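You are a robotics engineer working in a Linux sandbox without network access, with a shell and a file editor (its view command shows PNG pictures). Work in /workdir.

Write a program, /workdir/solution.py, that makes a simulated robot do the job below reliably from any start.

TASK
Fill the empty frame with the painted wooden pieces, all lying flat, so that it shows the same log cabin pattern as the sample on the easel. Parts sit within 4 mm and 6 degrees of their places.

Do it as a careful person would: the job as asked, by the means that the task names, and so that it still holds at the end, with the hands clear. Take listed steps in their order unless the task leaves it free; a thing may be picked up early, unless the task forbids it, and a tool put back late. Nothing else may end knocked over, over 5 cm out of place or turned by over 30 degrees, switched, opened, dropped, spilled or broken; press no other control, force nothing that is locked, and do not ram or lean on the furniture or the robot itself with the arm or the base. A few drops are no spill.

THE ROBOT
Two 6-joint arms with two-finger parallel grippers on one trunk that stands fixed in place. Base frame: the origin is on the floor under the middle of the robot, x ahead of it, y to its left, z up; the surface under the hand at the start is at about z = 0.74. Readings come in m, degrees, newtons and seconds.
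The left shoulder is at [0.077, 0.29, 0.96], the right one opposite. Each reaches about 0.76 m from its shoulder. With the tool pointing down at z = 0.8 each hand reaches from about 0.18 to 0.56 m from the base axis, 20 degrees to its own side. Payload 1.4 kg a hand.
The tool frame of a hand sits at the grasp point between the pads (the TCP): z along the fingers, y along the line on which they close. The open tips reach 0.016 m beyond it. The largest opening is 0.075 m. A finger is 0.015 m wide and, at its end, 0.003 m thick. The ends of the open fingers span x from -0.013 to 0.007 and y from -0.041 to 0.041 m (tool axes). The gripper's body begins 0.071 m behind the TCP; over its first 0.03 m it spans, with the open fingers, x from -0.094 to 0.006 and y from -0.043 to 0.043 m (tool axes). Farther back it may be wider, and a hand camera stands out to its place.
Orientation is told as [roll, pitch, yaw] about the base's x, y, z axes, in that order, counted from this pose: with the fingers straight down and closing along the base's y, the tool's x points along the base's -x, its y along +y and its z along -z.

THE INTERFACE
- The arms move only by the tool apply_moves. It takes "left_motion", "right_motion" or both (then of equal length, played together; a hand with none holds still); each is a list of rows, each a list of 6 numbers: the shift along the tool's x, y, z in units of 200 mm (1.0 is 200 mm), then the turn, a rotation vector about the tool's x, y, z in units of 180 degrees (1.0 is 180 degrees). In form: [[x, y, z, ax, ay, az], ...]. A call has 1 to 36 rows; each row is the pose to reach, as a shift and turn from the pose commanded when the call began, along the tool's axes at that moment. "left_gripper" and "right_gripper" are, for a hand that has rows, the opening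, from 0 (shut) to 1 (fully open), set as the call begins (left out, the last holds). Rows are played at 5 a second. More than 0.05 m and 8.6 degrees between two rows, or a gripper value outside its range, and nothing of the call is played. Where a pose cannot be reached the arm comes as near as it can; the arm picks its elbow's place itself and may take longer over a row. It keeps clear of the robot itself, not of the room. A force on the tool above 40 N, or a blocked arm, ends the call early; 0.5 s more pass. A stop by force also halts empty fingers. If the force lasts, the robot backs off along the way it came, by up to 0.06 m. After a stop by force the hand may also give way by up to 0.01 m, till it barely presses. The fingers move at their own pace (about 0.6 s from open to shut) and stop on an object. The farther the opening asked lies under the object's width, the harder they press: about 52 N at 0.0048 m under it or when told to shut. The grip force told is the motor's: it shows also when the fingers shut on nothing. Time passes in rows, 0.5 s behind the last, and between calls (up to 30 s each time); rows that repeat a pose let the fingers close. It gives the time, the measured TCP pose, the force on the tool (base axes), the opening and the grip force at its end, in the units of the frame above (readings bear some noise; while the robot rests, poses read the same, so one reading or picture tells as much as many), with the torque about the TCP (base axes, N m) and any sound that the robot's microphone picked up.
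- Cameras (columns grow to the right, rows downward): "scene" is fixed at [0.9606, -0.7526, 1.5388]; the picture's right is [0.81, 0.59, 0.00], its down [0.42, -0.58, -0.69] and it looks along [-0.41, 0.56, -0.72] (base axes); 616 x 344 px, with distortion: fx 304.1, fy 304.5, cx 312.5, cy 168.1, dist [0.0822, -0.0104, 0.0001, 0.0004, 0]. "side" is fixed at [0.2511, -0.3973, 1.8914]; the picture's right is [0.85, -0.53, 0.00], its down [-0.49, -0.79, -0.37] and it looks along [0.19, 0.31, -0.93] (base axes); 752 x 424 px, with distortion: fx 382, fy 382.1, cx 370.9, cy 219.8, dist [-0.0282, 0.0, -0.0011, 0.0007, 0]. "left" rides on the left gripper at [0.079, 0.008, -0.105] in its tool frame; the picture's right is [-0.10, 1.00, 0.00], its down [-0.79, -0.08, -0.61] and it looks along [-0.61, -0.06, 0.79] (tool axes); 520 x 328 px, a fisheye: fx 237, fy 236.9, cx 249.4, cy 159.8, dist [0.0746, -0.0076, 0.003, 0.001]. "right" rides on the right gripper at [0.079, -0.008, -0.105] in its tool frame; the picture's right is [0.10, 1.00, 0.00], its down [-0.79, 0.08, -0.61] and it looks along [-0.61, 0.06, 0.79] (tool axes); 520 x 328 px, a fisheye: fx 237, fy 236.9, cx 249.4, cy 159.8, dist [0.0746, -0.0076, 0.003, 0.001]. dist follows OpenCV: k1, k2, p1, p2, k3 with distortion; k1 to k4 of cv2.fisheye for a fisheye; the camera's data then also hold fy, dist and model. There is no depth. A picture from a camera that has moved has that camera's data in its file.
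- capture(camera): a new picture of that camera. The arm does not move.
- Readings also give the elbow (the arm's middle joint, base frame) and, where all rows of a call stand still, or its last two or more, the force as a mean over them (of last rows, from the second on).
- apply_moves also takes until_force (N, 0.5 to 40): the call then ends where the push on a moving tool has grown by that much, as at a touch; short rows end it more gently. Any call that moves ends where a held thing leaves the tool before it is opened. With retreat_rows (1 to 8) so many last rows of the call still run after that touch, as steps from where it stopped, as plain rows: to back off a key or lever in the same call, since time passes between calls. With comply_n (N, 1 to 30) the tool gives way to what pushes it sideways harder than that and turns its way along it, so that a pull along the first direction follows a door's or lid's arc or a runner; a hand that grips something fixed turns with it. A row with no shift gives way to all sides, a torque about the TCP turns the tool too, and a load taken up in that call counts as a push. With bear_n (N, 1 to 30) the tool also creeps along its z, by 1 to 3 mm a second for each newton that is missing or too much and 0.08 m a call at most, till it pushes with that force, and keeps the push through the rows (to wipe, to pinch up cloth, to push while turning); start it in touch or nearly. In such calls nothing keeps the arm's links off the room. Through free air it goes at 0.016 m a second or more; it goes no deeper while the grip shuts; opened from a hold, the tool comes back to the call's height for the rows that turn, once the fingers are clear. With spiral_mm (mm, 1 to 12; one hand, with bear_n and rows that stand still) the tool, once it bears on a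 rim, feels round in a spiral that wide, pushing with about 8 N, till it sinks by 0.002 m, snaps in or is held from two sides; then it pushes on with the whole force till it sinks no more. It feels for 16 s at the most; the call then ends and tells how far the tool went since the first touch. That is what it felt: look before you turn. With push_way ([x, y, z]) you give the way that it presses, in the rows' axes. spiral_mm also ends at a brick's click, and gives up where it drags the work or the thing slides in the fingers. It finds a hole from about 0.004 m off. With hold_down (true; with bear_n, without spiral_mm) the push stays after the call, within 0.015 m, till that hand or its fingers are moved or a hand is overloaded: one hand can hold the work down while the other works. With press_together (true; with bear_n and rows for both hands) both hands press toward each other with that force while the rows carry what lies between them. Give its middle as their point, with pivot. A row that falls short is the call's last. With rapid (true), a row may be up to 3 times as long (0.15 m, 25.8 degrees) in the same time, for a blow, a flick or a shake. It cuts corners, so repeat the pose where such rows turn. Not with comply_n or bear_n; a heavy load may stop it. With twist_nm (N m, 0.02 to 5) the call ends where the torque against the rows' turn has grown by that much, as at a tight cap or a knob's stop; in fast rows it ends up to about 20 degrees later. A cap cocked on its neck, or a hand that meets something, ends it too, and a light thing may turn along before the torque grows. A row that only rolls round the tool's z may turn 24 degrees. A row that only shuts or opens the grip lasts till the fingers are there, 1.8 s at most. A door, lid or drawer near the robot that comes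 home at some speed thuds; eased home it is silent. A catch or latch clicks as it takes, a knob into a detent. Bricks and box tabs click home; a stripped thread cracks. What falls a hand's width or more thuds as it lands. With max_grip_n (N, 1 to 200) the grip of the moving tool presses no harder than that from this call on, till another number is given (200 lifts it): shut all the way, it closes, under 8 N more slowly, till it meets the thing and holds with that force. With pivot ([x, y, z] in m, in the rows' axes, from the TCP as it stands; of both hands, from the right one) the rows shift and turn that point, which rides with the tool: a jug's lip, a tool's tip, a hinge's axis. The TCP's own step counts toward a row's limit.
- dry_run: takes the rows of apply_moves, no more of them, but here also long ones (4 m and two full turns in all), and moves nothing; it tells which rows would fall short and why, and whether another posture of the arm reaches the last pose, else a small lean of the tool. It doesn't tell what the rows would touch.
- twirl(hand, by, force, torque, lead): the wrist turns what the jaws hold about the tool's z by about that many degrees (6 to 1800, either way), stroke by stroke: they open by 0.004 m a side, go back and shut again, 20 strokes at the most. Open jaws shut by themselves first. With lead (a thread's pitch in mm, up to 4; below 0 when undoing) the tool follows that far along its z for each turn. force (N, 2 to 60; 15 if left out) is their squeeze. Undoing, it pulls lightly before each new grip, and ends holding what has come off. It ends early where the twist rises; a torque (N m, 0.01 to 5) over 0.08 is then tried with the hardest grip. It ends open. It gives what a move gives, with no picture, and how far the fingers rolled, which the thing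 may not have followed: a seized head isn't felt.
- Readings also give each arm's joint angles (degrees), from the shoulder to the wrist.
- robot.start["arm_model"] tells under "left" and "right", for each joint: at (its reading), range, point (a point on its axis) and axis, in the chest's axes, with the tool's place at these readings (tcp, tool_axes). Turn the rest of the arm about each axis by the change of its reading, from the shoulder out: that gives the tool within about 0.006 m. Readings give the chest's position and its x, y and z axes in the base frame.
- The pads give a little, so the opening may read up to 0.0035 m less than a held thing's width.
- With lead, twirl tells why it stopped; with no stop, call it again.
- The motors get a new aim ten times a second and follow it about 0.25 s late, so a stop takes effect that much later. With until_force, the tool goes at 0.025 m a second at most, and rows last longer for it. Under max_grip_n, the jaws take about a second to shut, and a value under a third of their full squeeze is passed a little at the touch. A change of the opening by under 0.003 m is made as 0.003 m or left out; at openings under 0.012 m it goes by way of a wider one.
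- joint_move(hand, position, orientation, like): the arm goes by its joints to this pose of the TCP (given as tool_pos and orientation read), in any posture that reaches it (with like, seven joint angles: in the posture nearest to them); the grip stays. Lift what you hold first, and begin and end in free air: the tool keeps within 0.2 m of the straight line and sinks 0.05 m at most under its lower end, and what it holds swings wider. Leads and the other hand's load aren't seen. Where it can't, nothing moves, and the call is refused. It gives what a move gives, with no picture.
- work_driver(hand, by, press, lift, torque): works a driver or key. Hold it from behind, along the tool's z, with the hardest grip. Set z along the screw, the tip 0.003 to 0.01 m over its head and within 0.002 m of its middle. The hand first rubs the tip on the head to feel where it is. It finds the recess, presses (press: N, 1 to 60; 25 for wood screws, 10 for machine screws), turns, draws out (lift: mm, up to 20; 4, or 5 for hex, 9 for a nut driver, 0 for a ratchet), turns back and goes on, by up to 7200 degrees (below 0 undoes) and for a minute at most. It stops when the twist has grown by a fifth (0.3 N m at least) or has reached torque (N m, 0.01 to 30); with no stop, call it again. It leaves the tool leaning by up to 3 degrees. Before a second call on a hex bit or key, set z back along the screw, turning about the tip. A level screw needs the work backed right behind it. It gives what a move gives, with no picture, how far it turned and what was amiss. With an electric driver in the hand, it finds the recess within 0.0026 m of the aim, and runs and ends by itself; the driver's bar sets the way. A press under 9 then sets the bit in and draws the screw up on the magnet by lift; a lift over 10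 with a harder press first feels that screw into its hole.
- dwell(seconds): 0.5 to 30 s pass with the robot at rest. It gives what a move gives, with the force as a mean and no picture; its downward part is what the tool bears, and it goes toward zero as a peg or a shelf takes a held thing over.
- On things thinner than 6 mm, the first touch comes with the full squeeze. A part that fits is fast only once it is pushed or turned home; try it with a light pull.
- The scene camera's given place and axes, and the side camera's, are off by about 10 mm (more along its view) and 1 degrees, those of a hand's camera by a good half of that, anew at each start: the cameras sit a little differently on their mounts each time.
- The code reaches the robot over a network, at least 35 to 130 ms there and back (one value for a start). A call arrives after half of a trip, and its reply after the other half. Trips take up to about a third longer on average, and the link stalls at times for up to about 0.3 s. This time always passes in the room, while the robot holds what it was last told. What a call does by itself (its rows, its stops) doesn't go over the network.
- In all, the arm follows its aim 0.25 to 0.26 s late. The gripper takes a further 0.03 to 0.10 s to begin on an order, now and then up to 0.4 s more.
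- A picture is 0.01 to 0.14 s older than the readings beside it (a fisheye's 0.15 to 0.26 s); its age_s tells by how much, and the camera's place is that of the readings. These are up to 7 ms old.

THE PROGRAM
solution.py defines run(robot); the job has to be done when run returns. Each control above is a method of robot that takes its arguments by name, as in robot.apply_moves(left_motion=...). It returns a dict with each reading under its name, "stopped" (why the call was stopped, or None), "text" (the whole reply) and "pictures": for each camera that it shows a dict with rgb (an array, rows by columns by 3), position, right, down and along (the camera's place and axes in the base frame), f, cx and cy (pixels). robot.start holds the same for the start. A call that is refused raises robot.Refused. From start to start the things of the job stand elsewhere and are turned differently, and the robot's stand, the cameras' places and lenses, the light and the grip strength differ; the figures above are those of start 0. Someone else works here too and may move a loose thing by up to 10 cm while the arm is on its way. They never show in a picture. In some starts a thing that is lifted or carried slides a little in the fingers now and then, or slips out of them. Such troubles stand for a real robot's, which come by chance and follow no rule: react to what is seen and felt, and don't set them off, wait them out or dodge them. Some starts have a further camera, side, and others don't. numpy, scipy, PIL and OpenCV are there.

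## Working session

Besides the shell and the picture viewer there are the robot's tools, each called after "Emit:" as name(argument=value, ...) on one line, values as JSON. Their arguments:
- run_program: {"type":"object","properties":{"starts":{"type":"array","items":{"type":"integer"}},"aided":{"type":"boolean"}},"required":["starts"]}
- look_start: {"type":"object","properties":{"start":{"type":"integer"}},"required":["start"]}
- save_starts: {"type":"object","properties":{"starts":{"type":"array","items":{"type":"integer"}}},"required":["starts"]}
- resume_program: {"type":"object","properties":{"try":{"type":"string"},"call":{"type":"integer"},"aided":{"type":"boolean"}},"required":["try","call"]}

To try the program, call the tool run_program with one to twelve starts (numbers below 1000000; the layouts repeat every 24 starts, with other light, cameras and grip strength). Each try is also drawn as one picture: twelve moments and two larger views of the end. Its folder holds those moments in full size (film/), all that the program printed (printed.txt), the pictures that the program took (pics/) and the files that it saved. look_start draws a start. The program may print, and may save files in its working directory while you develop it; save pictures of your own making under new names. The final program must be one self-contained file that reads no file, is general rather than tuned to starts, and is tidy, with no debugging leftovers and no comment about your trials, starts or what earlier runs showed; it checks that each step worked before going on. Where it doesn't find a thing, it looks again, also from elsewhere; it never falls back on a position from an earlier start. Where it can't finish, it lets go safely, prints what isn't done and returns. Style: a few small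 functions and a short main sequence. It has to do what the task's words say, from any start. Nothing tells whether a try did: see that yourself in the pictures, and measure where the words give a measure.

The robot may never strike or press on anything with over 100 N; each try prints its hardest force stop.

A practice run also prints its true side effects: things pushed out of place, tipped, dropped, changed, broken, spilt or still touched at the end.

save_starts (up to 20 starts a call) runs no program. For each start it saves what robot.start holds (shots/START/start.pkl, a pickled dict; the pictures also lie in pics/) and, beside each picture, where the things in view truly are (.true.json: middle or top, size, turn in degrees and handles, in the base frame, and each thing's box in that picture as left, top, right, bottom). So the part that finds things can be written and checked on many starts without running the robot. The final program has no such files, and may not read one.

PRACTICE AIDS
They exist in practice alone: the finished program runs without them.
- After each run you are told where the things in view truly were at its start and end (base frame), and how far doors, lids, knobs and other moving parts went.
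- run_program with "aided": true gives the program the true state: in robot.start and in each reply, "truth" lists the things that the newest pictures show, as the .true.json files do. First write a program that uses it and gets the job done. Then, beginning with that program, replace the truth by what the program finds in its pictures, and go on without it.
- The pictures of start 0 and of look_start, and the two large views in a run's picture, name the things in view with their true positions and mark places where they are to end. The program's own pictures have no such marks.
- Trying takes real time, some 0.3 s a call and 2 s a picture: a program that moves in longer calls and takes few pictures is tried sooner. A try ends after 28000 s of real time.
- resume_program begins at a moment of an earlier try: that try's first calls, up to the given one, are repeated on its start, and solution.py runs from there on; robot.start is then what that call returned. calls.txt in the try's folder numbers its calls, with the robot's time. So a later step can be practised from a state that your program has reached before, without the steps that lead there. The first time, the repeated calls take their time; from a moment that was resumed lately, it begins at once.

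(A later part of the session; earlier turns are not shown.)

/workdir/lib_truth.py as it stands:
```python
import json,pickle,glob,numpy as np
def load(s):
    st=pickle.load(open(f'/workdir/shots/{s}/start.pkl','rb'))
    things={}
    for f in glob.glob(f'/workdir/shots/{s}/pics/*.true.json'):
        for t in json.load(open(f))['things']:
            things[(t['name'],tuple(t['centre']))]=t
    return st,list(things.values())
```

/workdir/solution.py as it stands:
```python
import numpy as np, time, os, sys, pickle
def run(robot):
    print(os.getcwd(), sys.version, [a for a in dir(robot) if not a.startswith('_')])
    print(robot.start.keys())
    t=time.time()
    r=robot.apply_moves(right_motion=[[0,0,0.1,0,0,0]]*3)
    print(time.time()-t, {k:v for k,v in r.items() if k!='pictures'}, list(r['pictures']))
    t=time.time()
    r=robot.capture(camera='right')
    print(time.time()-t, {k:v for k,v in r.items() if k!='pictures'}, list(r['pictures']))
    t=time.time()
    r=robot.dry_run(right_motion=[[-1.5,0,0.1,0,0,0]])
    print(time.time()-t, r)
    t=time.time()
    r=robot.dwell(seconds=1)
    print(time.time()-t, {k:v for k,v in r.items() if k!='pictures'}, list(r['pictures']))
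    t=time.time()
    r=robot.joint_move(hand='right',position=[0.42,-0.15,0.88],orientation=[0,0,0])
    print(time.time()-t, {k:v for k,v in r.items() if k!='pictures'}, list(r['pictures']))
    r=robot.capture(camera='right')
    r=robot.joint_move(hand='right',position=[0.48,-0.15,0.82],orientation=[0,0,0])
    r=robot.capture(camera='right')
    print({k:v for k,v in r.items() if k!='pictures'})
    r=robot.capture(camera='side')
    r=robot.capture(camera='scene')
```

```bash
cd /workdir; ls runs/004_start0 runs/004_start0/*/; cat runs/004_start0/calls.txt | cut -c1-250; sed -e "s/'truth': \[.*\]}\]//" runs/004_start0/printed.txt | cut -c1-1500
```

```text
runs/004_start0:
calls.txt
film
film.png
pics
printed.txt
solution.py

runs/004_start0/film/:
00_0s.png
01_0s.png
02_5s.png
03_5s.png
04_5s.png
05_5s.png
06_6s.png
07_6s.png
08_6s.png
09_6s.png
10_6s.png
11_6s.png

runs/004_start0/pics/:
000_left.json
000_left.png
000_right.json
000_right.png
000_scene.json
000_scene.png
000_side.json
000_side.png
002_right.json
002_right.png
006_right.json
006_right.png
009_right.json
009_right.png
010_side.json
010_side.png
011_scene.json
011_scene.png
1 1.2 s apply_moves
2 1.2 s capture
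3 1.4 s dry_run
4 3.0 s dwell
5 4.4 s joint_move
6 4.5 s capture
7 5.5 s joint_move
8 5.5 s capture
9 5.6 s capture
10 5.7 s capture
/workdir/runs/004_start0 3.13.15 (main, Aug  5 2026, 12:25:43) [GCC 15.3.0] ['Refused', 'start']
dict_keys(['stopped', 'text', 'time_s', 'left_tool_pos', 'left_orientation', 'left_contact_force', 'left_moment', 'left_gripper_width', 'left_grip_force', 'left_joint angles', 'left_elbow', 'right_tool_pos', 'right_orientation', 'right_contact_force', 'right_moment', 'right_gripper_width', 'right_grip_force', 'right_joint angles', 'right_elbow', 'chest position', 'chest axes', 'truth', 'pictures', 'arm_model'])
1.1111690998077393 {'stopped': None, 'text': "time_s: 1.2\nleft_tool_pos: [0.3073, 0.1283, 1.0078]\nleft_orientation: [-0.5, 0.1, -0.2]\nleft_contact_force: [0.0, -0.9, 0.3]\nleft_mean force: [-0.15, 0.25, -0.08]\nleft_moment: [0.03, 0.0, 0.0]\nleft_gripper_width: 0.0749\nleft_grip_force: 0.1\nleft_joint angles: [30.3, 14.8, 0.0, 81.5, 83.5, 89.5, 30.1]\nleft_elbow: [0.135, 0.256, 1.2148]\nright_tool_pos: [0.2567, -0.4709, 0.974]\nright_orientation: [-0.6, 0.2, 0.0]\nright_contact_force: [0.8, -0.2, -0.1]\nright_mean force: [0.86, -0.34, 0.63]\nright_moment: [-0.02, 0.0, -0.01]\nright_gripper_width: 0.0749\nright_grip_force: 0.1\nright_joint angles: [-35.0, 4.9, 0.0, 100.9, 74.0, 90.7, -35.0]\nright_elbow: [0.0949, -0.3241, 1.2229]\nright joints allow a turn about the tool's z of: [160.0, -80.0]\nchest position: [0.0001, -0.0, 0.96]\nchest axes: [[1.0, 0.0, 0.0], [0.0, 1.0, 0.0], [0.0, 0.0, 1.0]]", 'time_s': 1.2, 'left_tool_pos': [0.3073, 0.1283, 1.0078], 'left_orientation': [-0.5, 0.1, -0.2], 'left_contact_force': [0.0, -0.9, 0.3], 'left_mean force': [-0.15, 0.25, -0.08], 'left_moment': [0.03, 0.0, 0.0], 'left_gripper_width': 0.0749, 'left_grip_force':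 0.1, 'left_joint angles': [30.3, 14.8, 0.0, 81.5, 83.5, 89.5, 30.1], 'left_elbow': [0.135, 0.256, 1.2148], 'right_tool_pos': [0.2567, -0.4709, 0.974], 'right_orientation': [-0.6, 0.2, 0.0], 'right_contact_force': [0.8, -0.2, -0.1], 'right_mean force': [0.86, -0.34, 0.63], 'right_moment': [-0.02, 0.0, -0.01], 'right_gripper_wid
0.7534148693084717 {'stopped': None, 'text': 'taken', 'taken': '', } ['right']
0.24915671348571777 {'stopped': None, 'text': 'right hand would fall short: row 1 (row 1: joint 4 at its end (1 is at the shoulder); short by 0.119 m and 0.0 degrees; no clear posture reaches the last pose from here; it does with the tool turned by [0.0, -30.0, 0.0] degrees about the base axes)', 'right hand would fall short': 'row 1 (row 1: joint 4 at its end (1 is at the shoulder); short by 0.119 m and 0.0 degrees; no clear posture reaches the last pose from here; it does with the tool turned by [0.0, -30.0, 0.0] degrees about the base axes)', , 'pictures': {}}
1.569169521331787 {'stopped': None, 'text': 'time_s: 3.0\nleft_tool_pos: [0.3073, 0.1283, 1.0078]\nleft_orientation: [-0.5, 0.1, -0.2]\nleft_contact_force: [0.1, 0.4, 0.4]\nleft_mean force: [-0.02, -0.02, 0.03]\nleft_moment: [0.0, 0.01, -0.01]\nleft_gripper_width: 0.0749\nleft_grip_force: 0.1\nleft_joint angles: [30.3, 14.8, 0.0, 81.5, 83.5, 89.5, 30.1]\nleft_elbow: [0.135, 0.256, 1.2148]\nright_tool_pos: [0.2567, -0.4708, 0.9739]\nright_orientation: [-0.6, 0.3, 0.0]\nright_contact_force: [1.4, -0.5, 1.0]\nright_mean force: [0.45, -0.63, 0.6]\nright_moment: [0.01, 0.02, 0.01]\nright_gripper_width: 0.0749\nright_grip_force: 0.0\nright_joint angles: [-35.0, 4.9, 0.0, 101.0, 74.0, 90.7, -35.0]\nright_elbow: [0.0949, -0.3241, 1.2229]\nchest position: [0.0001, -0.0, 0.96]\nchest axes: [[1.0, 0.0, 0.0], [0.0, 1.0, 0.0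], [0.0, 0.0, 1.0]]', 'time_s': 3.0, 'left_tool_pos': [0.3073, 0.1283, 1.0078], 'left_orientation': [-0.5, 0.1, -0.2], 'left_contact_force': [0.1, 0.4, 0.4], 'left_mean force': [-0.02, -0.02, 0.03], 'left_moment': [0.0, 0.01, -0.01], 'left_gripper_width': 0.0749, 'left_grip_force': 0.1, 'left_joint angles': [30.3, 14.8, 0.0, 81.5, 83.5, 89.5, 30.1], 'left_elbow': [0.135, 0.256, 1.2148], 'right_tool_pos': [0.2567, -0.4708, 0.9739], 'right_orientation': [-0.6, 0.3, 0.0], 'right_contact_force': [1.4, -0.5, 1.0], 'right_mean force': [0.45, -0.63, 0.6], 'right_moment': [0.01, 0.02, 0.01], 'right_gripper_width': 0.0749, 'right_grip_force': 0.0, 'right_joint angles': [-35.0, 
1.5882568359375 {'stopped': None, 'text': 'time_s: 4.4\nleft_tool_pos: [0.3072, 0.1283, 1.0078]\nleft_orientation: [-0.5, 0.1, -0.2]\nleft_contact_force: [-0.3, 0.5, 0.3]\nleft_moment: [-0.01, -0.01, -0.02]\nleft_gripper_width: 0.0749\nleft_grip_force: 0.1\nleft_joint angles: [30.3, 14.8, 0.0, 81.5, 83.5, 89.5, 30.1]\nleft_elbow: [0.135, 0.256, 1.2148]\nright_tool_pos: [0.4189, -0.1468, 0.8836]\nright_orientation: [0.6, -0.6, 0.6]\nright_contact_force: [-4.0, -0.7, -0.7]\nright_moment: [0.0, -0.02, 0.04]\nright_gripper_width: 0.0749\nright_grip_force: 0.2\nright_joint angles: [20.7, 37.3, 0.0, 77.0, 65.0, 89.6, 20.2]\nright_elbow: [0.228, -0.2361, 1.1699]\nchest position: [0.0001, 0.0001, 0.96]\nchest axes: [[1.0, 0.0001, 0.0], [-0.0001, 1.0, -0.0001], [0.0, 0.0001, 1.0]]', 'time_s': 4.4, 'left_tool_pos': [0.3072, 0.1283, 1.0078], 'left_orientation': [-0.5, 0.1, -0.2], 'left_contact_force': [-0.3, 0.5, 0.3], 'left_moment': [-0.01, -0.01, -0.02], 'left_gripper_width': 0.0749, 'left_grip_force': 0.1, 'left_joint angles': [30.3, 14.8, 0.0, 81.5, 83.5, 89.5, 30.1], 'left_elbow': [0.135, 0.256, 1.2148], 'right_tool_pos':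 [0.4189, -0.1468, 0.8836], 'right_orientation': [0.6, -0.6, 0.6], 'right_contact_force': [-4.0, -0.7, -0.7], 'right_moment': [0.0, -0.02, 0.04], 'right_gripper_width': 0.0749, 'right_grip_force': 0.2, 'right_joint angles': [20.7, 37.3, 0.0, 77.0, 65.0, 89.6, 20.2], 'right_elbow': [0.228, -0.2361, 1.1699], 'chest position': [0.0001, 0.0001, 0.96], 'chest axes': [[1
{'stopped': None, 'text': 'taken', 'taken': '', }
```

```bash
cd /workdir; python3 -c "
import cv2,numpy as np
a=[cv2.resize(cv2.imread(f'runs/004_start0/pics/{n}_right.png'),None,fx=2.5,fy=2.5,interpolation=cv2.INTER_CUBIC) for n in ('006','009')]
cv2.imwrite('v/a.png',np.vstack(a))"; grep -o "'pictures'.*\|} \[.*\]$" runs/004_start0/printed.txt | rev | cut -c1-40 | rev; cat runs/004_start0/pics/009_right.json
```

```text
{"position": [0.3992, -0.1561, 0.9255], "right": [-0.0947, 0.9955, 0.0079], "down": [0.7816, 0.0695, 0.62], "along": [0.6166, 0.0649, -0.7846], "f": 237.0, "cx": 249.4, "cy": 159.8, "fy": 236.9, "dist": [0.0746, -0.0076, 0.003, 0.001], "model": "fisheye", "age_s": 0.25}bash: rev: command not found
bash: rev: command not found
```

View /workdir/v/a.png

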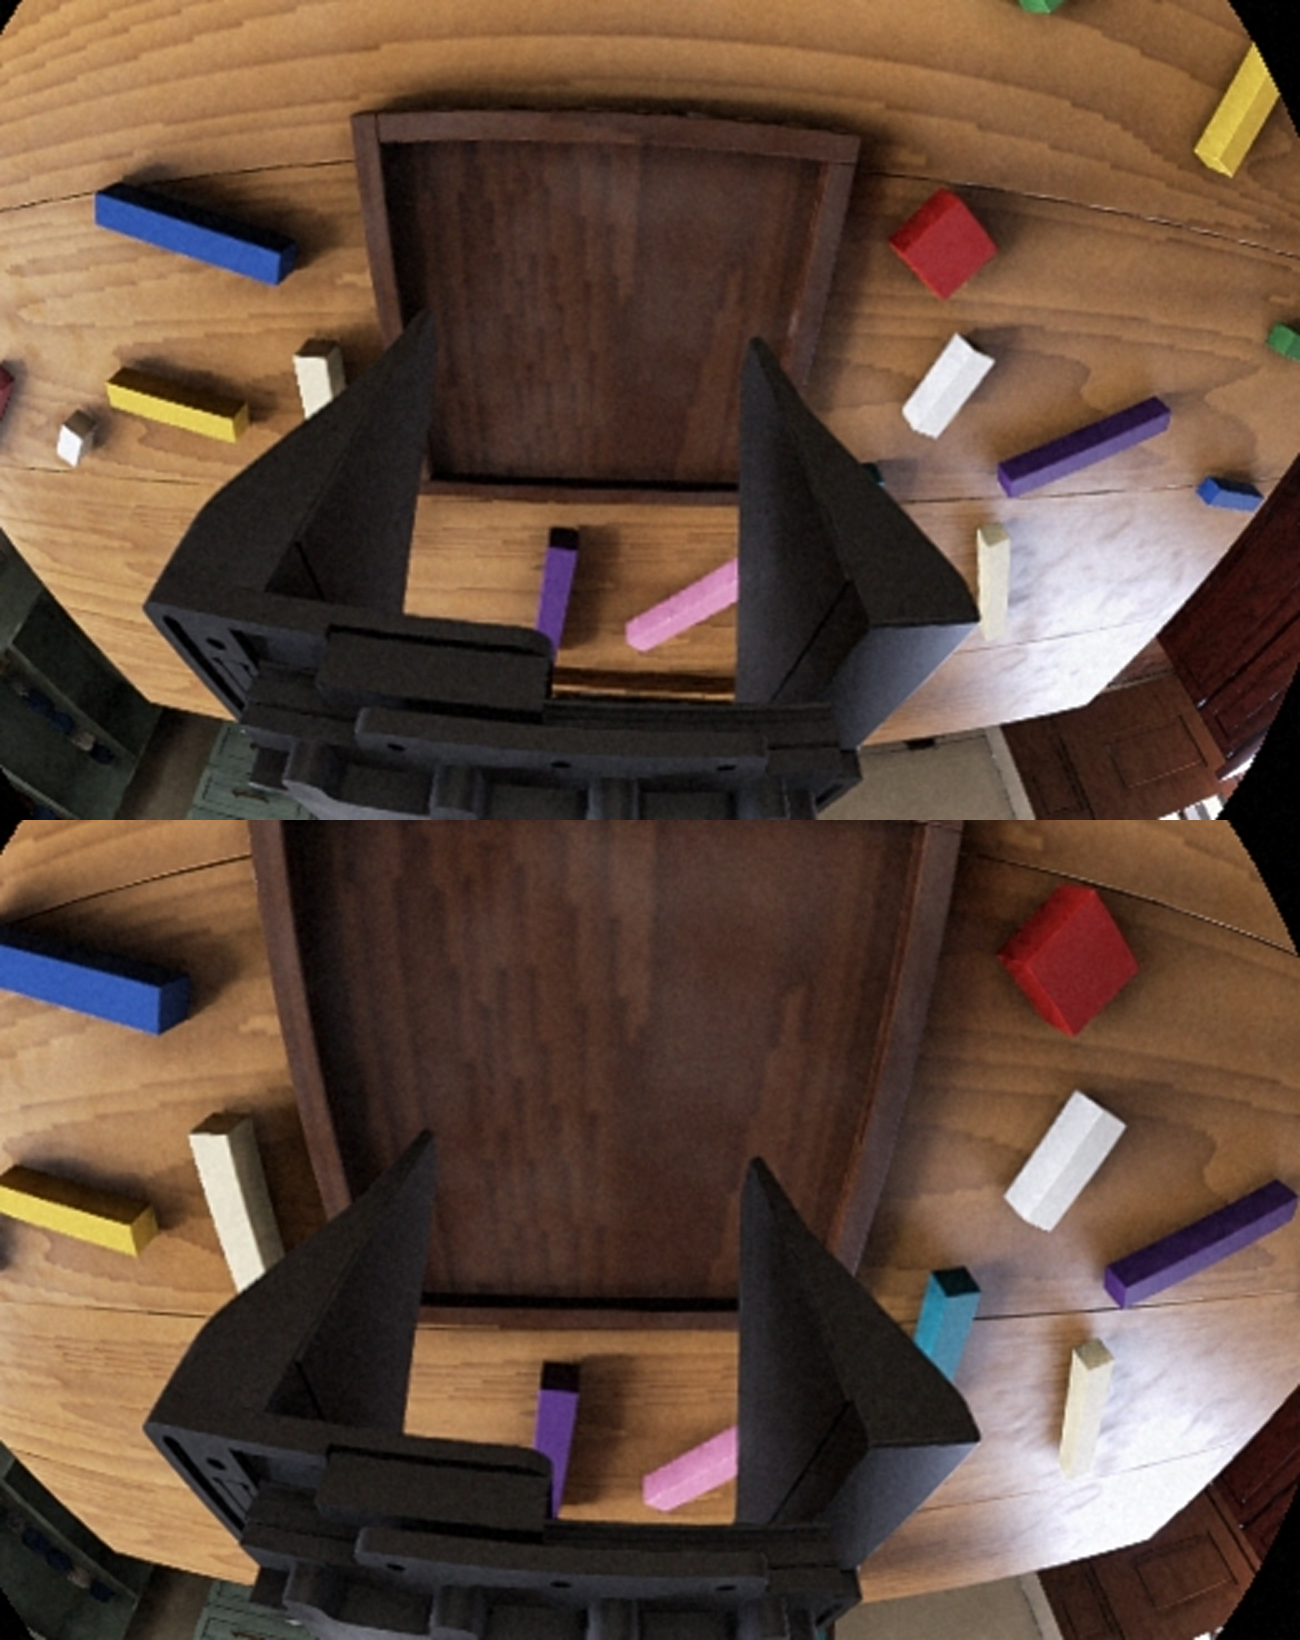

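View /workdir/runs/004_start0/film.png

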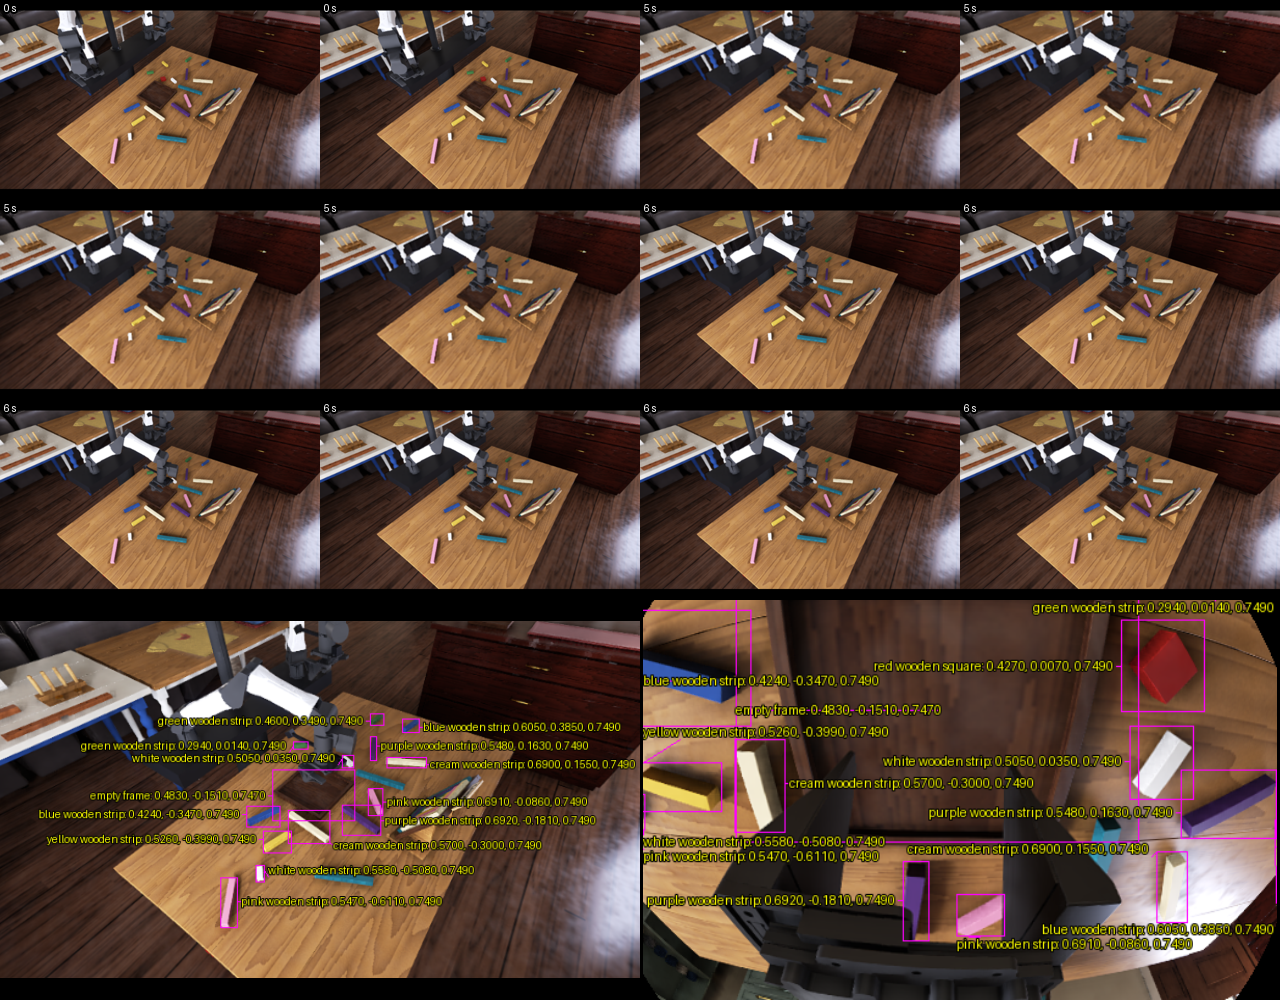

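```bash
cd /workdir; which gcc cc g++ clang; python3 -c "import numba" ; cat > kin.py <<'E'
import numpy as np
from scipy.spatial.transform import Rotation as Rot
DOWN=np.diag([-1.,1,-1])
BASE={'left':np.array([0.06,0.3,0.96]),'right':np.array([0.06,-0.3,0.96])}
SIGN={'left':np.array([-1,1,1,1,-1,-1.]),'right':np.ones(6)}
UPPER,FORE,BEND,WRIST,HAND,OFFSET,SH=0.264,0.25224,np.radians(13.76),0.0739,0.1662,0.0446,0.02
def rot(axis,a):
    a=np.asarray(a,float); c,s=np.cos(a),np.sin(a); R=np.zeros(a.shape+(3,3)); i,j=(axis+1)%3,(axis+2)%3
    R[...,axis,axis]=1; R[...,i,i]=c; R[...,j,j]=c; R[...,i,j]=-s; R[...,j,i]=s
    return R
def canon(hand,deg):
    q=np.radians(np.delete(np.array(deg,float),2)); q[4]-=np.pi/2
    return q*SIGN[hand]
def fk(hand,q,P=None):
    U,F,B,W,H,O,S=P if P is not None else (UPPER,FORE,BEND,WRIST,HAND,OFFSET,SH)
    q=np.asarray(q); R1=rot(2,q[...,0]); a=q[...,1]; b=a+q[...,2]; c=b+q[...,3]
    r=S+U*np.sin(a)+F*np.sin(b-B)+W*np.sin(c); z=U*np.cos(a)+F*np.cos(b-B)+W*np.cos(c)
    A=BASE[hand]+np.stack([r*np.cos(q[...,0]),r*np.sin(q[...,0]),z],-1)
    R=R1@rot(1,c)@rot(0,q[...,4])@rot(2,q[...,5])
    return R,A+R@np.array([O,0,H])
def read_pose(r,hand):
    return Rot.from_euler('xyz',r[hand+'_orientation'],degrees=True).as_matrix()@DOWN,np.array(r[hand+'_tool_pos'])
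E
python3 -c "
from kin import *
from lib_truth import *
from scipy.optimize import least_squares
D=[]
for s in range(24):
    st,_=load(s)
    for h in BASE:
        m=st['arm_model'][h]; D.append((h,canon(h,m['at']),np.array(m['tcp'])+[0,0,0.96],np.array(m['tool_axes']),st))
for h,q,p,ax,st in D[:4]:
    R,t=fk(h,q); print(h,(t-p).round(4),np.abs(R.T-ax).max(), np.abs(R-read_pose(st,h)[0]).max())
f=lambda P:np.concatenate([fk(h,q,P)[1]-p for h,q,p,ax,st in D])
r=least_squares(lambda P:np.r_[f(P),0.01*(P-np.array([UPPER,FORE,BEND,WRIST,HAND,OFFSET,SH]))],[UPPER,FORE,BEND,WRIST,HAND,OFFSET,SH]); print(r.x,np.abs(f(r.x)).max())
for h in BASE:
  X=[]
  for s in range(24):
    st,_=load(s); p=st['pictures'][h]; m=st['arm_model'][h]; R=np.array(m['tool_axes']).T; t=np.array(st[h+'_tool_pos'])
    X.append(np.r_[R.T@(p['position']-t),R.T@p['right'],R.T@p['down'],R.T@p['along'],p['cx'],p['cy'],p['dist']])
  print(h,np.mean(X,0).round(4),np.std(X,0).round(4))
"
```

```text
left [-0.0006 -0.      0.0001] 7.722892464735926e-05 0.0006732861823865158
right [-0.0006  0.      0.0002] 0.00011425769376188517 0.0005651600367972249
left [-0.0006  0.      0.0002] 9.600425733590798e-05 0.0005931792865855358
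right [-0.0005  0.      0.0002] 9.880621007691756e-05 0.0007988062100769176
[0.26398539 0.25220954 0.24016235 0.07445633 0.16582504 0.04400809
 0.02004867] 8.6403778799371e-05
left [ 7.930e-02  7.800e-03 -1.058e-01 -9.750e-02  9.952e-01 -4.000e-04
 -7.869e-01 -7.730e-02 -6.122e-01 -6.094e-01 -5.940e-02  7.907e-01
  2.494e+02  1.598e+02  7.460e-02 -7.600e-03  3.000e-03  1.000e-03] [0.0002 0.0002 0.0003 0.0008 0.0001 0.001  0.0005 0.0008 0.0007 0.0007
 0.0009 0.0005 0.     0.     0.     0.     0.     0.    ]
right [ 7.920e-02 -7.800e-03 -1.044e-01  9.750e-02  9.952e-01 -2.000e-04
 -7.869e-01  7.690e-02 -6.123e-01 -6.094e-01  5.990e-02  7.906e-01
  2.494e+02  1.598e+02  7.460e-02 -7.600e-03  3.000e-03  1.000e-03] [0.0004 0.0004 0.0002 0.0008 0.0001 0.001  0.0005 0.0008 0.0007 0.0007
 0.0009 0.0005 0.     0.     0.     0.     0.     0.    ]which: no gcc in (/usr/local/sbin:/usr/local/bin:/usr/sbin:/usr/bin:/sbin:/bin)
which: no cc in (/usr/local/sbin:/usr/local/bin:/usr/sbin:/usr/bin:/sbin:/bin)
which: no g++ in (/usr/local/sbin:/usr/local/bin:/usr/sbin:/usr/bin:/sbin:/bin)
which: no clang in (/usr/local/sbin:/usr/local/bin:/usr/sbin:/usr/bin:/sbin:/bin)
Traceback (most recent call last):
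  File "<string>", line 1, in <module>
    import numba
ModuleNotFoundError: No module named 'numba'
```

```bash
cd /workdir; sed -i 's/^UPPER,FORE.*/UPPER,FORE,BEND,WRIST,HAND,OFFSET,SH=0.264,0.2522,0.24016,0.0744,0.1659,0.044,0.02/' kin.py
cat >> kin.py <<'E'
LO=np.radians([-148,-88,2,-88,-88,-118]); HI=np.radians([148,118,175,88,88,118])
def ik(hand,R,p):
    A=p-R@np.array([OFFSET,0,HAND])-BASE[hand]
    q0=np.arctan2(A[...,1],A[...,0]); M=rot(2,-q0)@R
    c=np.arctan2(M[...,0,2],M[...,2,2])%(2*np.pi)
    r=np.hypot(A[...,0],A[...,1])-SH-WRIST*np.sin(c); z=A[...,2]-WRIST*np.cos(c)
    k=(r*r+z*z-UPPER**2-FORE**2)/(2*UPPER*FORE)
    e=np.arccos(np.clip(k,-1,1))
    a=np.arctan2(r,z)-np.arctan2(FORE*np.sin(e),UPPER+FORE*np.cos(e))
    q=np.stack([q0,a,e+BEND,c-a-e-BEND,-np.arcsin(np.clip(M[...,1,2],-1,1)),np.arctan2(M[...,1,0],M[...,1,1])],-1)
    return q,np.hypot(r,z)
def orient(R): return Rot.from_matrix(R@DOWN).as_euler('xyz',degrees=True).tolist()
E
(cat kin.py; cat <<'E'
import time,pickle
def run(robot):
    rng=np.random.default_rng(1); log=[]
    def snap(hand,r,tag,cmd=None):
        time.sleep(0.25)
        c=robot.capture(camera=hand)
        log.append(dict(hand=hand,tag=tag,cmd=cmd,read={k:v for k,v in r.items() if k not in('pictures','truth')},pic=c['pictures'][hand]))
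    park={'left':[0.22,0.55,0.98],'right':[0.22,-0.55,0.98]}
    for h,s in (('left',1),('right',-1)):
        robot.joint_move(hand=h,position=park[h],orientation=[0,0,s*40])
    for h,s in (('right',-1),('left',1)):
        n=0
        while n<45:
            p=np.array([rng.uniform(0.3,0.6),s*rng.uniform(-0.15,0.45),rng.uniform(0.82,0.95)])
            R=rot(1,-np.radians(rng.uniform(-5,30)))@rot(0,np.radians(rng.uniform(-20,20)))@rot(2,np.radians(rng.uniform(-130,130)))@DOWN
            q,d=ik(h,R,p)
            if d>0.505 or (q<LO+0.1).any() or (q>HI-0.1).any(): continue
            try: r=robot.joint_move(hand=h,position=p.tolist(),orientation=orient(R))
            except robot.Refused as e: print('refused',e); continue
            r=robot.dwell(seconds=0.5)
            snap(h,r,'pose',(R,p)); n+=1
        p=np.array([0.48,s*0.05,0.86]); R=DOWN.copy()
        r=robot.joint_move(hand=h,position=p.tolist(),orientation=orient(R)); r=robot.dwell(seconds=0.5); snap(h,r,'step',(R,p))
        if h=='right':
          for ax in (0,1,2,5):
            for d in (3,3,3,-3,-3,-3,-3,3):
                row=np.zeros(6); row[ax]=d/200 if ax<3 else d/3/180
                r=robot.apply_moves(**{h+'_motion':[row.tolist()]*2})
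                p=p+R@row[:3]*0.2; R=R@Rot.from_rotvec(row[3:]*np.pi).as_matrix()
                snap(h,r,'step',(R,p))
        for g in (0.75,0.5,0.25,0.0,1.0):
            r=robot.apply_moves(**{h+'_motion':[[0]*6]*4,h+'_gripper':g}); snap(h,r,'grip',(R,p))
        robot.joint_move(hand=h,position=[0.35,s*0.3,0.95],orientation=[0,0,0])
        robot.joint_move(hand=h,position=park[h],orientation=[0,0,s*40])
    pickle.dump(log,open('log.pkl','wb'))
E
) > solution.py
```

```text
(no output)
```

Emit:
run_program(starts=[0,24,48])

```text
start 0: the program crashed; ended at 129 s after 138 calls; force stops 0; side effects: none; picture: runs/005_start0/film.png
truly, at the start (base frame, m): empty frame middle [0.483, -0.151, 0.747], turned 179.0 degrees; red wooden square middle [0.427, 0.007, 0.749], turned -127.0 degrees; white wooden strip middle [0.558, -0.508, 0.749], turned -44.0 degrees; white wooden strip middle [0.505, 0.035, 0.749], turned -19.0 degrees; green wooden strip middle [0.294, 0.014, 0.749], turned 48.0 degrees; green wooden strip middle [0.46, 0.349, 0.749], turned -97.0 degrees; yellow wooden strip middle [0.327, 0.178, 0.749], turned -20.0 degrees; yellow wooden strip middle [0.526, -0.399, 0.749], turned -106.0 degrees; blue wooden strip middle [0.605, 0.385, 0.749], turned 80.0 degrees; blue wooden strip middle [0.424, -0.347, 0.749], turned 69.0 degrees; pink wooden strip middle [0.691, -0.086, 0.749], turned -43.0 degrees; pink wooden strip middle [0.547, -0.611, 0.749], turned 128.0 degrees; purple wooden strip middle [0.548, 0.163, 0.749], turned 116.0 degrees; purple wooden strip middle [0.692, -0.181, 0.749], turned -9.0 degrees; cream wooden strip middle [0.69, 0.155, 0.749], turned -153.0 degrees; cream wooden strip middle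 [0.57, -0.3, 0.749], turned -6.0 degrees
truly, at the end (base frame, m): empty frame middle [0.483, -0.151, 0.747], turned 179.0 degrees; red wooden square middle [0.427, 0.007, 0.749], turned -127.0 degrees; white wooden strip middle [0.558, -0.508, 0.749], turned -44.0 degrees; white wooden strip middle [0.505, 0.035, 0.749], turned -19.0 degrees; green wooden strip middle [0.294, 0.014, 0.749], turned 48.0 degrees; green wooden strip middle [0.46, 0.349, 0.749], turned -97.0 degrees; yellow wooden strip middle [0.327, 0.178, 0.749], turned -20.0 degrees; yellow wooden strip middle [0.526, -0.399, 0.749], turned -106.0 degrees; blue wooden strip middle [0.605, 0.385, 0.749], turned 80.0 degrees; blue wooden strip middle [0.424, -0.347, 0.749], turned 69.0 degrees; pink wooden strip middle [0.691, -0.086, 0.749], turned -43.0 degrees; pink wooden strip middle [0.547, -0.611, 0.749], turned 128.0 degrees; purple wooden strip middle [0.548, 0.163, 0.749], turned 116.0 degrees; purple wooden strip middle [0.692, -0.181, 0.749], turned -9.0 degrees; cream wooden strip middle [0.69, 0.155, 0.749], turned -153.0 degrees; cream wooden strip middle [0.57, -0.3, 0.749], turned -6.0 degrees
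Traceback (most recent call last):
  File "solution.py", line 57, in run
    r=robot.joint_move(hand=h,position=p.tolist(),orientation=orient(R)); r=robot.dwell(seconds=0.5); snap(h,r,'step',(R,p))
Refused: it found no way there; nothing moved

start 24: the program crashed; ended at 136 s after 138 calls; force stops 0; side effects: none; picture: runs/005_start24/film.png
truly, at the start (base frame, m): empty frame middle [0.483, -0.151, 0.747], turned 179.0 degrees; red wooden square middle [0.427, 0.007, 0.749], turned -127.0 degrees; white wooden strip middle [0.558, -0.508, 0.749], turned -44.0 degrees; white wooden strip middle [0.505, 0.035, 0.749], turned -19.0 degrees; green wooden strip middle [0.294, 0.014, 0.749], turned 48.0 degrees; green wooden strip middle [0.46, 0.349, 0.749], turned -97.0 degrees; yellow wooden strip middle [0.327, 0.178, 0.749], turned -20.0 degrees; yellow wooden strip middle [0.526, -0.399, 0.749], turned -106.0 degrees; blue wooden strip middle [0.605, 0.385, 0.749], turned 80.0 degrees; blue wooden strip middle [0.424, -0.347, 0.749], turned 69.0 degrees; pink wooden strip middle [0.691, -0.086, 0.749], turned -43.0 degrees; pink wooden strip middle [0.547, -0.611, 0.749], turned 128.0 degrees; purple wooden strip middle [0.548, 0.163, 0.749], turned 116.0 degrees; purple wooden strip middle [0.692, -0.181, 0.749], turned -9.0 degrees; cream wooden strip middle [0.69, 0.155, 0.749], turned -153.0 degrees; cream wooden strip middle [0.57, -0.3, 0.749], turned -6.0 degrees
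truly, at the end (base frame, m): empty frame middle [0.483, -0.151, 0.747], turned 179.0 degrees; red wooden square middle [0.427, 0.007, 0.749], turned -127.0 degrees; white wooden strip middle [0.558, -0.508, 0.749], turned -44.0 degrees; white wooden strip middle [0.505, 0.035, 0.749], turned -19.0 degrees; green wooden strip middle [0.294, 0.014, 0.749], turned 48.0 degrees; green wooden strip middle [0.46, 0.349, 0.749], turned -97.0 degrees; yellow wooden strip middle [0.327, 0.178, 0.749], turned -20.0 degrees; yellow wooden strip middle [0.526, -0.399, 0.749], turned -106.0 degrees; blue wooden strip middle [0.605, 0.385, 0.749], turned 80.0 degrees; blue wooden strip middle [0.424, -0.347, 0.749], turned 69.0 degrees; pink wooden strip middle [0.691, -0.086, 0.749], turned -43.0 degrees; pink wooden strip middle [0.547, -0.611, 0.749], turned 128.0 degrees; purple wooden strip middle [0.548, 0.163, 0.749], turned 116.0 degrees; purple wooden strip middle [0.692, -0.181, 0.749], turned -9.0 degrees; cream wooden strip middle [0.69, 0.155, 0.749], turned -153.0 degrees; cream wooden strip middle [0.57, -0.3, 0.749], turned -6.0 degrees
Traceback (most recent call last):
  File "solution.py", line 57, in run
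    r=robot.joint_move(hand=h,position=p.tolist(),orientation=orient(R)); r=robot.dwell(seconds=0.5); snap(h,r,'step',(R,p))
Refused: it found no way there; nothing moved

start 48: the program crashed; ended at 126 s after 138 calls; force stops 0; side effects: none; picture: runs/005_start48/film.png
truly, at the start (base frame, m): empty frame middle [0.483, -0.151, 0.747], turned 179.0 degrees; red wooden square middle [0.427, 0.007, 0.749], turned -127.0 degrees; white wooden strip middle [0.558, -0.508, 0.749], turned -44.0 degrees; white wooden strip middle [0.505, 0.035, 0.749], turned -19.0 degrees; green wooden strip middle [0.294, 0.014, 0.749], turned 48.0 degrees; green wooden strip middle [0.46, 0.349, 0.749], turned -97.0 degrees; yellow wooden strip middle [0.327, 0.178, 0.749], turned -20.0 degrees; yellow wooden strip middle [0.526, -0.399, 0.749], turned -106.0 degrees; blue wooden strip middle [0.605, 0.385, 0.749], turned 80.0 degrees; blue wooden strip middle [0.424, -0.347, 0.749], turned 69.0 degrees; pink wooden strip middle [0.691, -0.086, 0.749], turned -43.0 degrees; pink wooden strip middle [0.547, -0.611, 0.749], turned 128.0 degrees; purple wooden strip middle [0.548, 0.163, 0.749], turned 116.0 degrees; purple wooden strip middle [0.692, -0.181, 0.749], turned -9.0 degrees; cream wooden strip middle [0.69, 0.155, 0.749], turned -153.0 degrees; cream wooden strip middle [0.57, -0.3, 0.749], turned -6.0 degrees
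truly, at the end (base frame, m): empty frame middle [0.483, -0.151, 0.747], turned 179.0 degrees; red wooden square middle [0.427, 0.007, 0.749], turned -127.0 degrees; white wooden strip middle [0.558, -0.508, 0.749], turned -44.0 degrees; white wooden strip middle [0.505, 0.035, 0.749], turned -19.0 degrees; green wooden strip middle [0.294, 0.014, 0.749], turned 48.0 degrees; green wooden strip middle [0.46, 0.349, 0.749], turned -97.0 degrees; yellow wooden strip middle [0.327, 0.178, 0.749], turned -20.0 degrees; yellow wooden strip middle [0.526, -0.399, 0.749], turned -106.0 degrees; blue wooden strip middle [0.605, 0.385, 0.749], turned 80.0 degrees; blue wooden strip middle [0.424, -0.347, 0.749], turned 69.0 degrees; pink wooden strip middle [0.691, -0.086, 0.749], turned -43.0 degrees; pink wooden strip middle [0.547, -0.611, 0.749], turned 128.0 degrees; purple wooden strip middle [0.548, 0.163, 0.749], turned 116.0 degrees; purple wooden strip middle [0.692, -0.181, 0.749], turned -9.0 degrees; cream wooden strip middle [0.69, 0.155, 0.749], turned -153.0 degrees; cream wooden strip middle [0.57, -0.3, 0.749], turned -6.0 degrees
Traceback (most recent call last):
  File "solution.py", line 57, in run
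    r=robot.joint_move(hand=h,position=p.tolist(),orientation=orient(R)); r=robot.dwell(seconds=0.5); snap(h,r,'step',(R,p))
Refused: it found no way there; nothing moved
```

```bash
cd /workdir; ls -lat runs; ls -la --time-style=full-iso runs/*/log.pkl; df -h . | tail -1
```

```text
total 28
drwxr-xr-x 4 agent agent 4096 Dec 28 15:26 005_start24
drwxr-xr-x 4 agent agent 4096 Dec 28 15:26 005_start48
drwxr-xr-x 4 agent agent 4096 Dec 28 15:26 005_start0
drwxr-xr-x 7 agent agent 4096 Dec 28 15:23 .
drwxr-xr-x 7 agent agent 4096 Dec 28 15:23 ..
drwxr-xr-x 4 agent agent 4096 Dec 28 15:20 004_start0
drwxr-xr-x 3 agent agent 4096 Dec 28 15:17 003_start3
/dev/vda        252G  1.6G   80G   2% /ls: cannot access 'runs/*/log.pkl': No such file or directory
```

```bash
cd /workdir; sed -i "s/while n<45/while n<(30 if h=='left' else 0)/; s/p=np.array(\[0.48,s\*0.05,0.86\])/p=np.array([0.45,s*0.12,0.85])/" solution.py; ls runs/005_start0/pics | head -20; grep -c . runs/005_start0/calls.txt
```

```text
000_left.json
000_left.png
000_right.json
000_right.png
000_scene.json
000_scene.png
000_side.json
000_side.png
006_right.json
006_right.png
009_right.json
009_right.png
013_right.json
013_right.png
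016_right.json
016_right.png
020_right.json
020_right.png
023_right.json
023_right.png
137
```

Emit:
run_program(starts=[0,24])

```text
start 0: the program ran to its end; ended at 160 s after 186 calls; force stops 0; side effects: none; picture: runs/006_start0/film.png
truly, at the start (base frame, m): empty frame middle [0.483, -0.151, 0.747], turned 179.0 degrees; red wooden square middle [0.427, 0.007, 0.749], turned -127.0 degrees; white wooden strip middle [0.558, -0.508, 0.749], turned -44.0 degrees; white wooden strip middle [0.505, 0.035, 0.749], turned -19.0 degrees; green wooden strip middle [0.294, 0.014, 0.749], turned 48.0 degrees; green wooden strip middle [0.46, 0.349, 0.749], turned -97.0 degrees; yellow wooden strip middle [0.327, 0.178, 0.749], turned -20.0 degrees; yellow wooden strip middle [0.526, -0.399, 0.749], turned -106.0 degrees; blue wooden strip middle [0.605, 0.385, 0.749], turned 80.0 degrees; blue wooden strip middle [0.424, -0.347, 0.749], turned 69.0 degrees; pink wooden strip middle [0.691, -0.086, 0.749], turned -43.0 degrees; pink wooden strip middle [0.547, -0.611, 0.749], turned 128.0 degrees; purple wooden strip middle [0.548, 0.163, 0.749], turned 116.0 degrees; purple wooden strip middle [0.692, -0.181, 0.749], turned -9.0 degrees; cream wooden strip middle [0.69, 0.155, 0.749], turned -153.0 degrees; cream wooden strip middle [0.57, -0.3, 0.749], turned -6.0 degrees
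truly, at the end (base frame, m): empty frame middle [0.483, -0.151, 0.747], turned 179.0 degrees; red wooden square middle [0.427, 0.007, 0.749], turned -127.0 degrees; white wooden strip middle [0.558, -0.508, 0.749], turned -44.0 degrees; white wooden strip middle [0.505, 0.035, 0.749], turned -19.0 degrees; green wooden strip middle [0.294, 0.014, 0.749], turned 48.0 degrees; green wooden strip middle [0.46, 0.349, 0.749], turned -97.0 degrees; yellow wooden strip middle [0.327, 0.178, 0.749], turned -20.0 degrees; yellow wooden strip middle [0.526, -0.399, 0.749], turned -106.0 degrees; blue wooden strip middle [0.605, 0.385, 0.749], turned 80.0 degrees; blue wooden strip middle [0.424, -0.347, 0.749], turned 69.0 degrees; pink wooden strip middle [0.691, -0.086, 0.749], turned -43.0 degrees; pink wooden strip middle [0.547, -0.611, 0.749], turned 128.0 degrees; purple wooden strip middle [0.548, 0.163, 0.749], turned 116.0 degrees; purple wooden strip middle [0.692, -0.181, 0.749], turned -9.0 degrees; cream wooden strip middle [0.69, 0.155, 0.749], turned -153.0 degrees; cream wooden strip middle [0.57, -0.3, 0.749], turned -6.0 degrees

start 24: the program ran to its end; ended at 170 s after 186 calls; force stops 0; side effects: none; picture: runs/006_start24/film.png
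truly, at the start (base frame, m): empty frame middle [0.483, -0.151, 0.747], turned 179.0 degrees; red wooden square middle [0.427, 0.007, 0.749], turned -127.0 degrees; white wooden strip middle [0.558, -0.508, 0.749], turned -44.0 degrees; white wooden strip middle [0.505, 0.035, 0.749], turned -19.0 degrees; green wooden strip middle [0.294, 0.014, 0.749], turned 48.0 degrees; green wooden strip middle [0.46, 0.349, 0.749], turned -97.0 degrees; yellow wooden strip middle [0.327, 0.178, 0.749], turned -20.0 degrees; yellow wooden strip middle [0.526, -0.399, 0.749], turned -106.0 degrees; blue wooden strip middle [0.605, 0.385, 0.749], turned 80.0 degrees; blue wooden strip middle [0.424, -0.347, 0.749], turned 69.0 degrees; pink wooden strip middle [0.691, -0.086, 0.749], turned -43.0 degrees; pink wooden strip middle [0.547, -0.611, 0.749], turned 128.0 degrees; purple wooden strip middle [0.548, 0.163, 0.749], turned 116.0 degrees; purple wooden strip middle [0.692, -0.181, 0.749], turned -9.0 degrees; cream wooden strip middle [0.69, 0.155, 0.749], turned -153.0 degrees; cream wooden strip middle [0.57, -0.3, 0.749], turned -6.0 degrees
truly, at the end (base frame, m): empty frame middle [0.483, -0.151, 0.747], turned 179.0 degrees; red wooden square middle [0.427, 0.007, 0.749], turned -127.0 degrees; white wooden strip middle [0.558, -0.508, 0.749], turned -44.0 degrees; white wooden strip middle [0.505, 0.035, 0.749], turned -19.0 degrees; green wooden strip middle [0.294, 0.014, 0.749], turned 48.0 degrees; green wooden strip middle [0.46, 0.349, 0.749], turned -97.0 degrees; yellow wooden strip middle [0.327, 0.178, 0.749], turned -20.0 degrees; yellow wooden strip middle [0.526, -0.399, 0.749], turned -106.0 degrees; blue wooden strip middle [0.605, 0.385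, 0.749], turned 80.0 degrees; blue wooden strip middle [0.424, -0.347, 0.749], turned 69.0 degrees; pink wooden strip middle [0.691, -0.086, 0.749], turned -43.0 degrees; pink wooden strip middle [0.547, -0.611, 0.749], turned 128.0 degrees; purple wooden strip middle [0.548, 0.163, 0.749], turned 116.0 degrees; purple wooden strip middle [0.692, -0.181, 0.749], turned -9.0 degrees; cream wooden strip middle [0.69, 0.155, 0.749], turned -153.0 degrees; cream wooden strip middle [0.57, -0.3, 0.749], turned -6.0 degrees
```

```bash
cd /workdir; python3 -c "
import cv2,numpy as np,glob
ims=[]
for s in (0,24,48):
    f=sorted(glob.glob(f'runs/005_start{s}/pics/*_right.png'))
    ims+=[cv2.imread(f[i]) for i in (3,9,14,22)]
cv2.imwrite('v/a.png',np.hstack([np.vstack(ims[i:i+4]) for i in (0,4,8)]))
"
```

```text
(no output)
```

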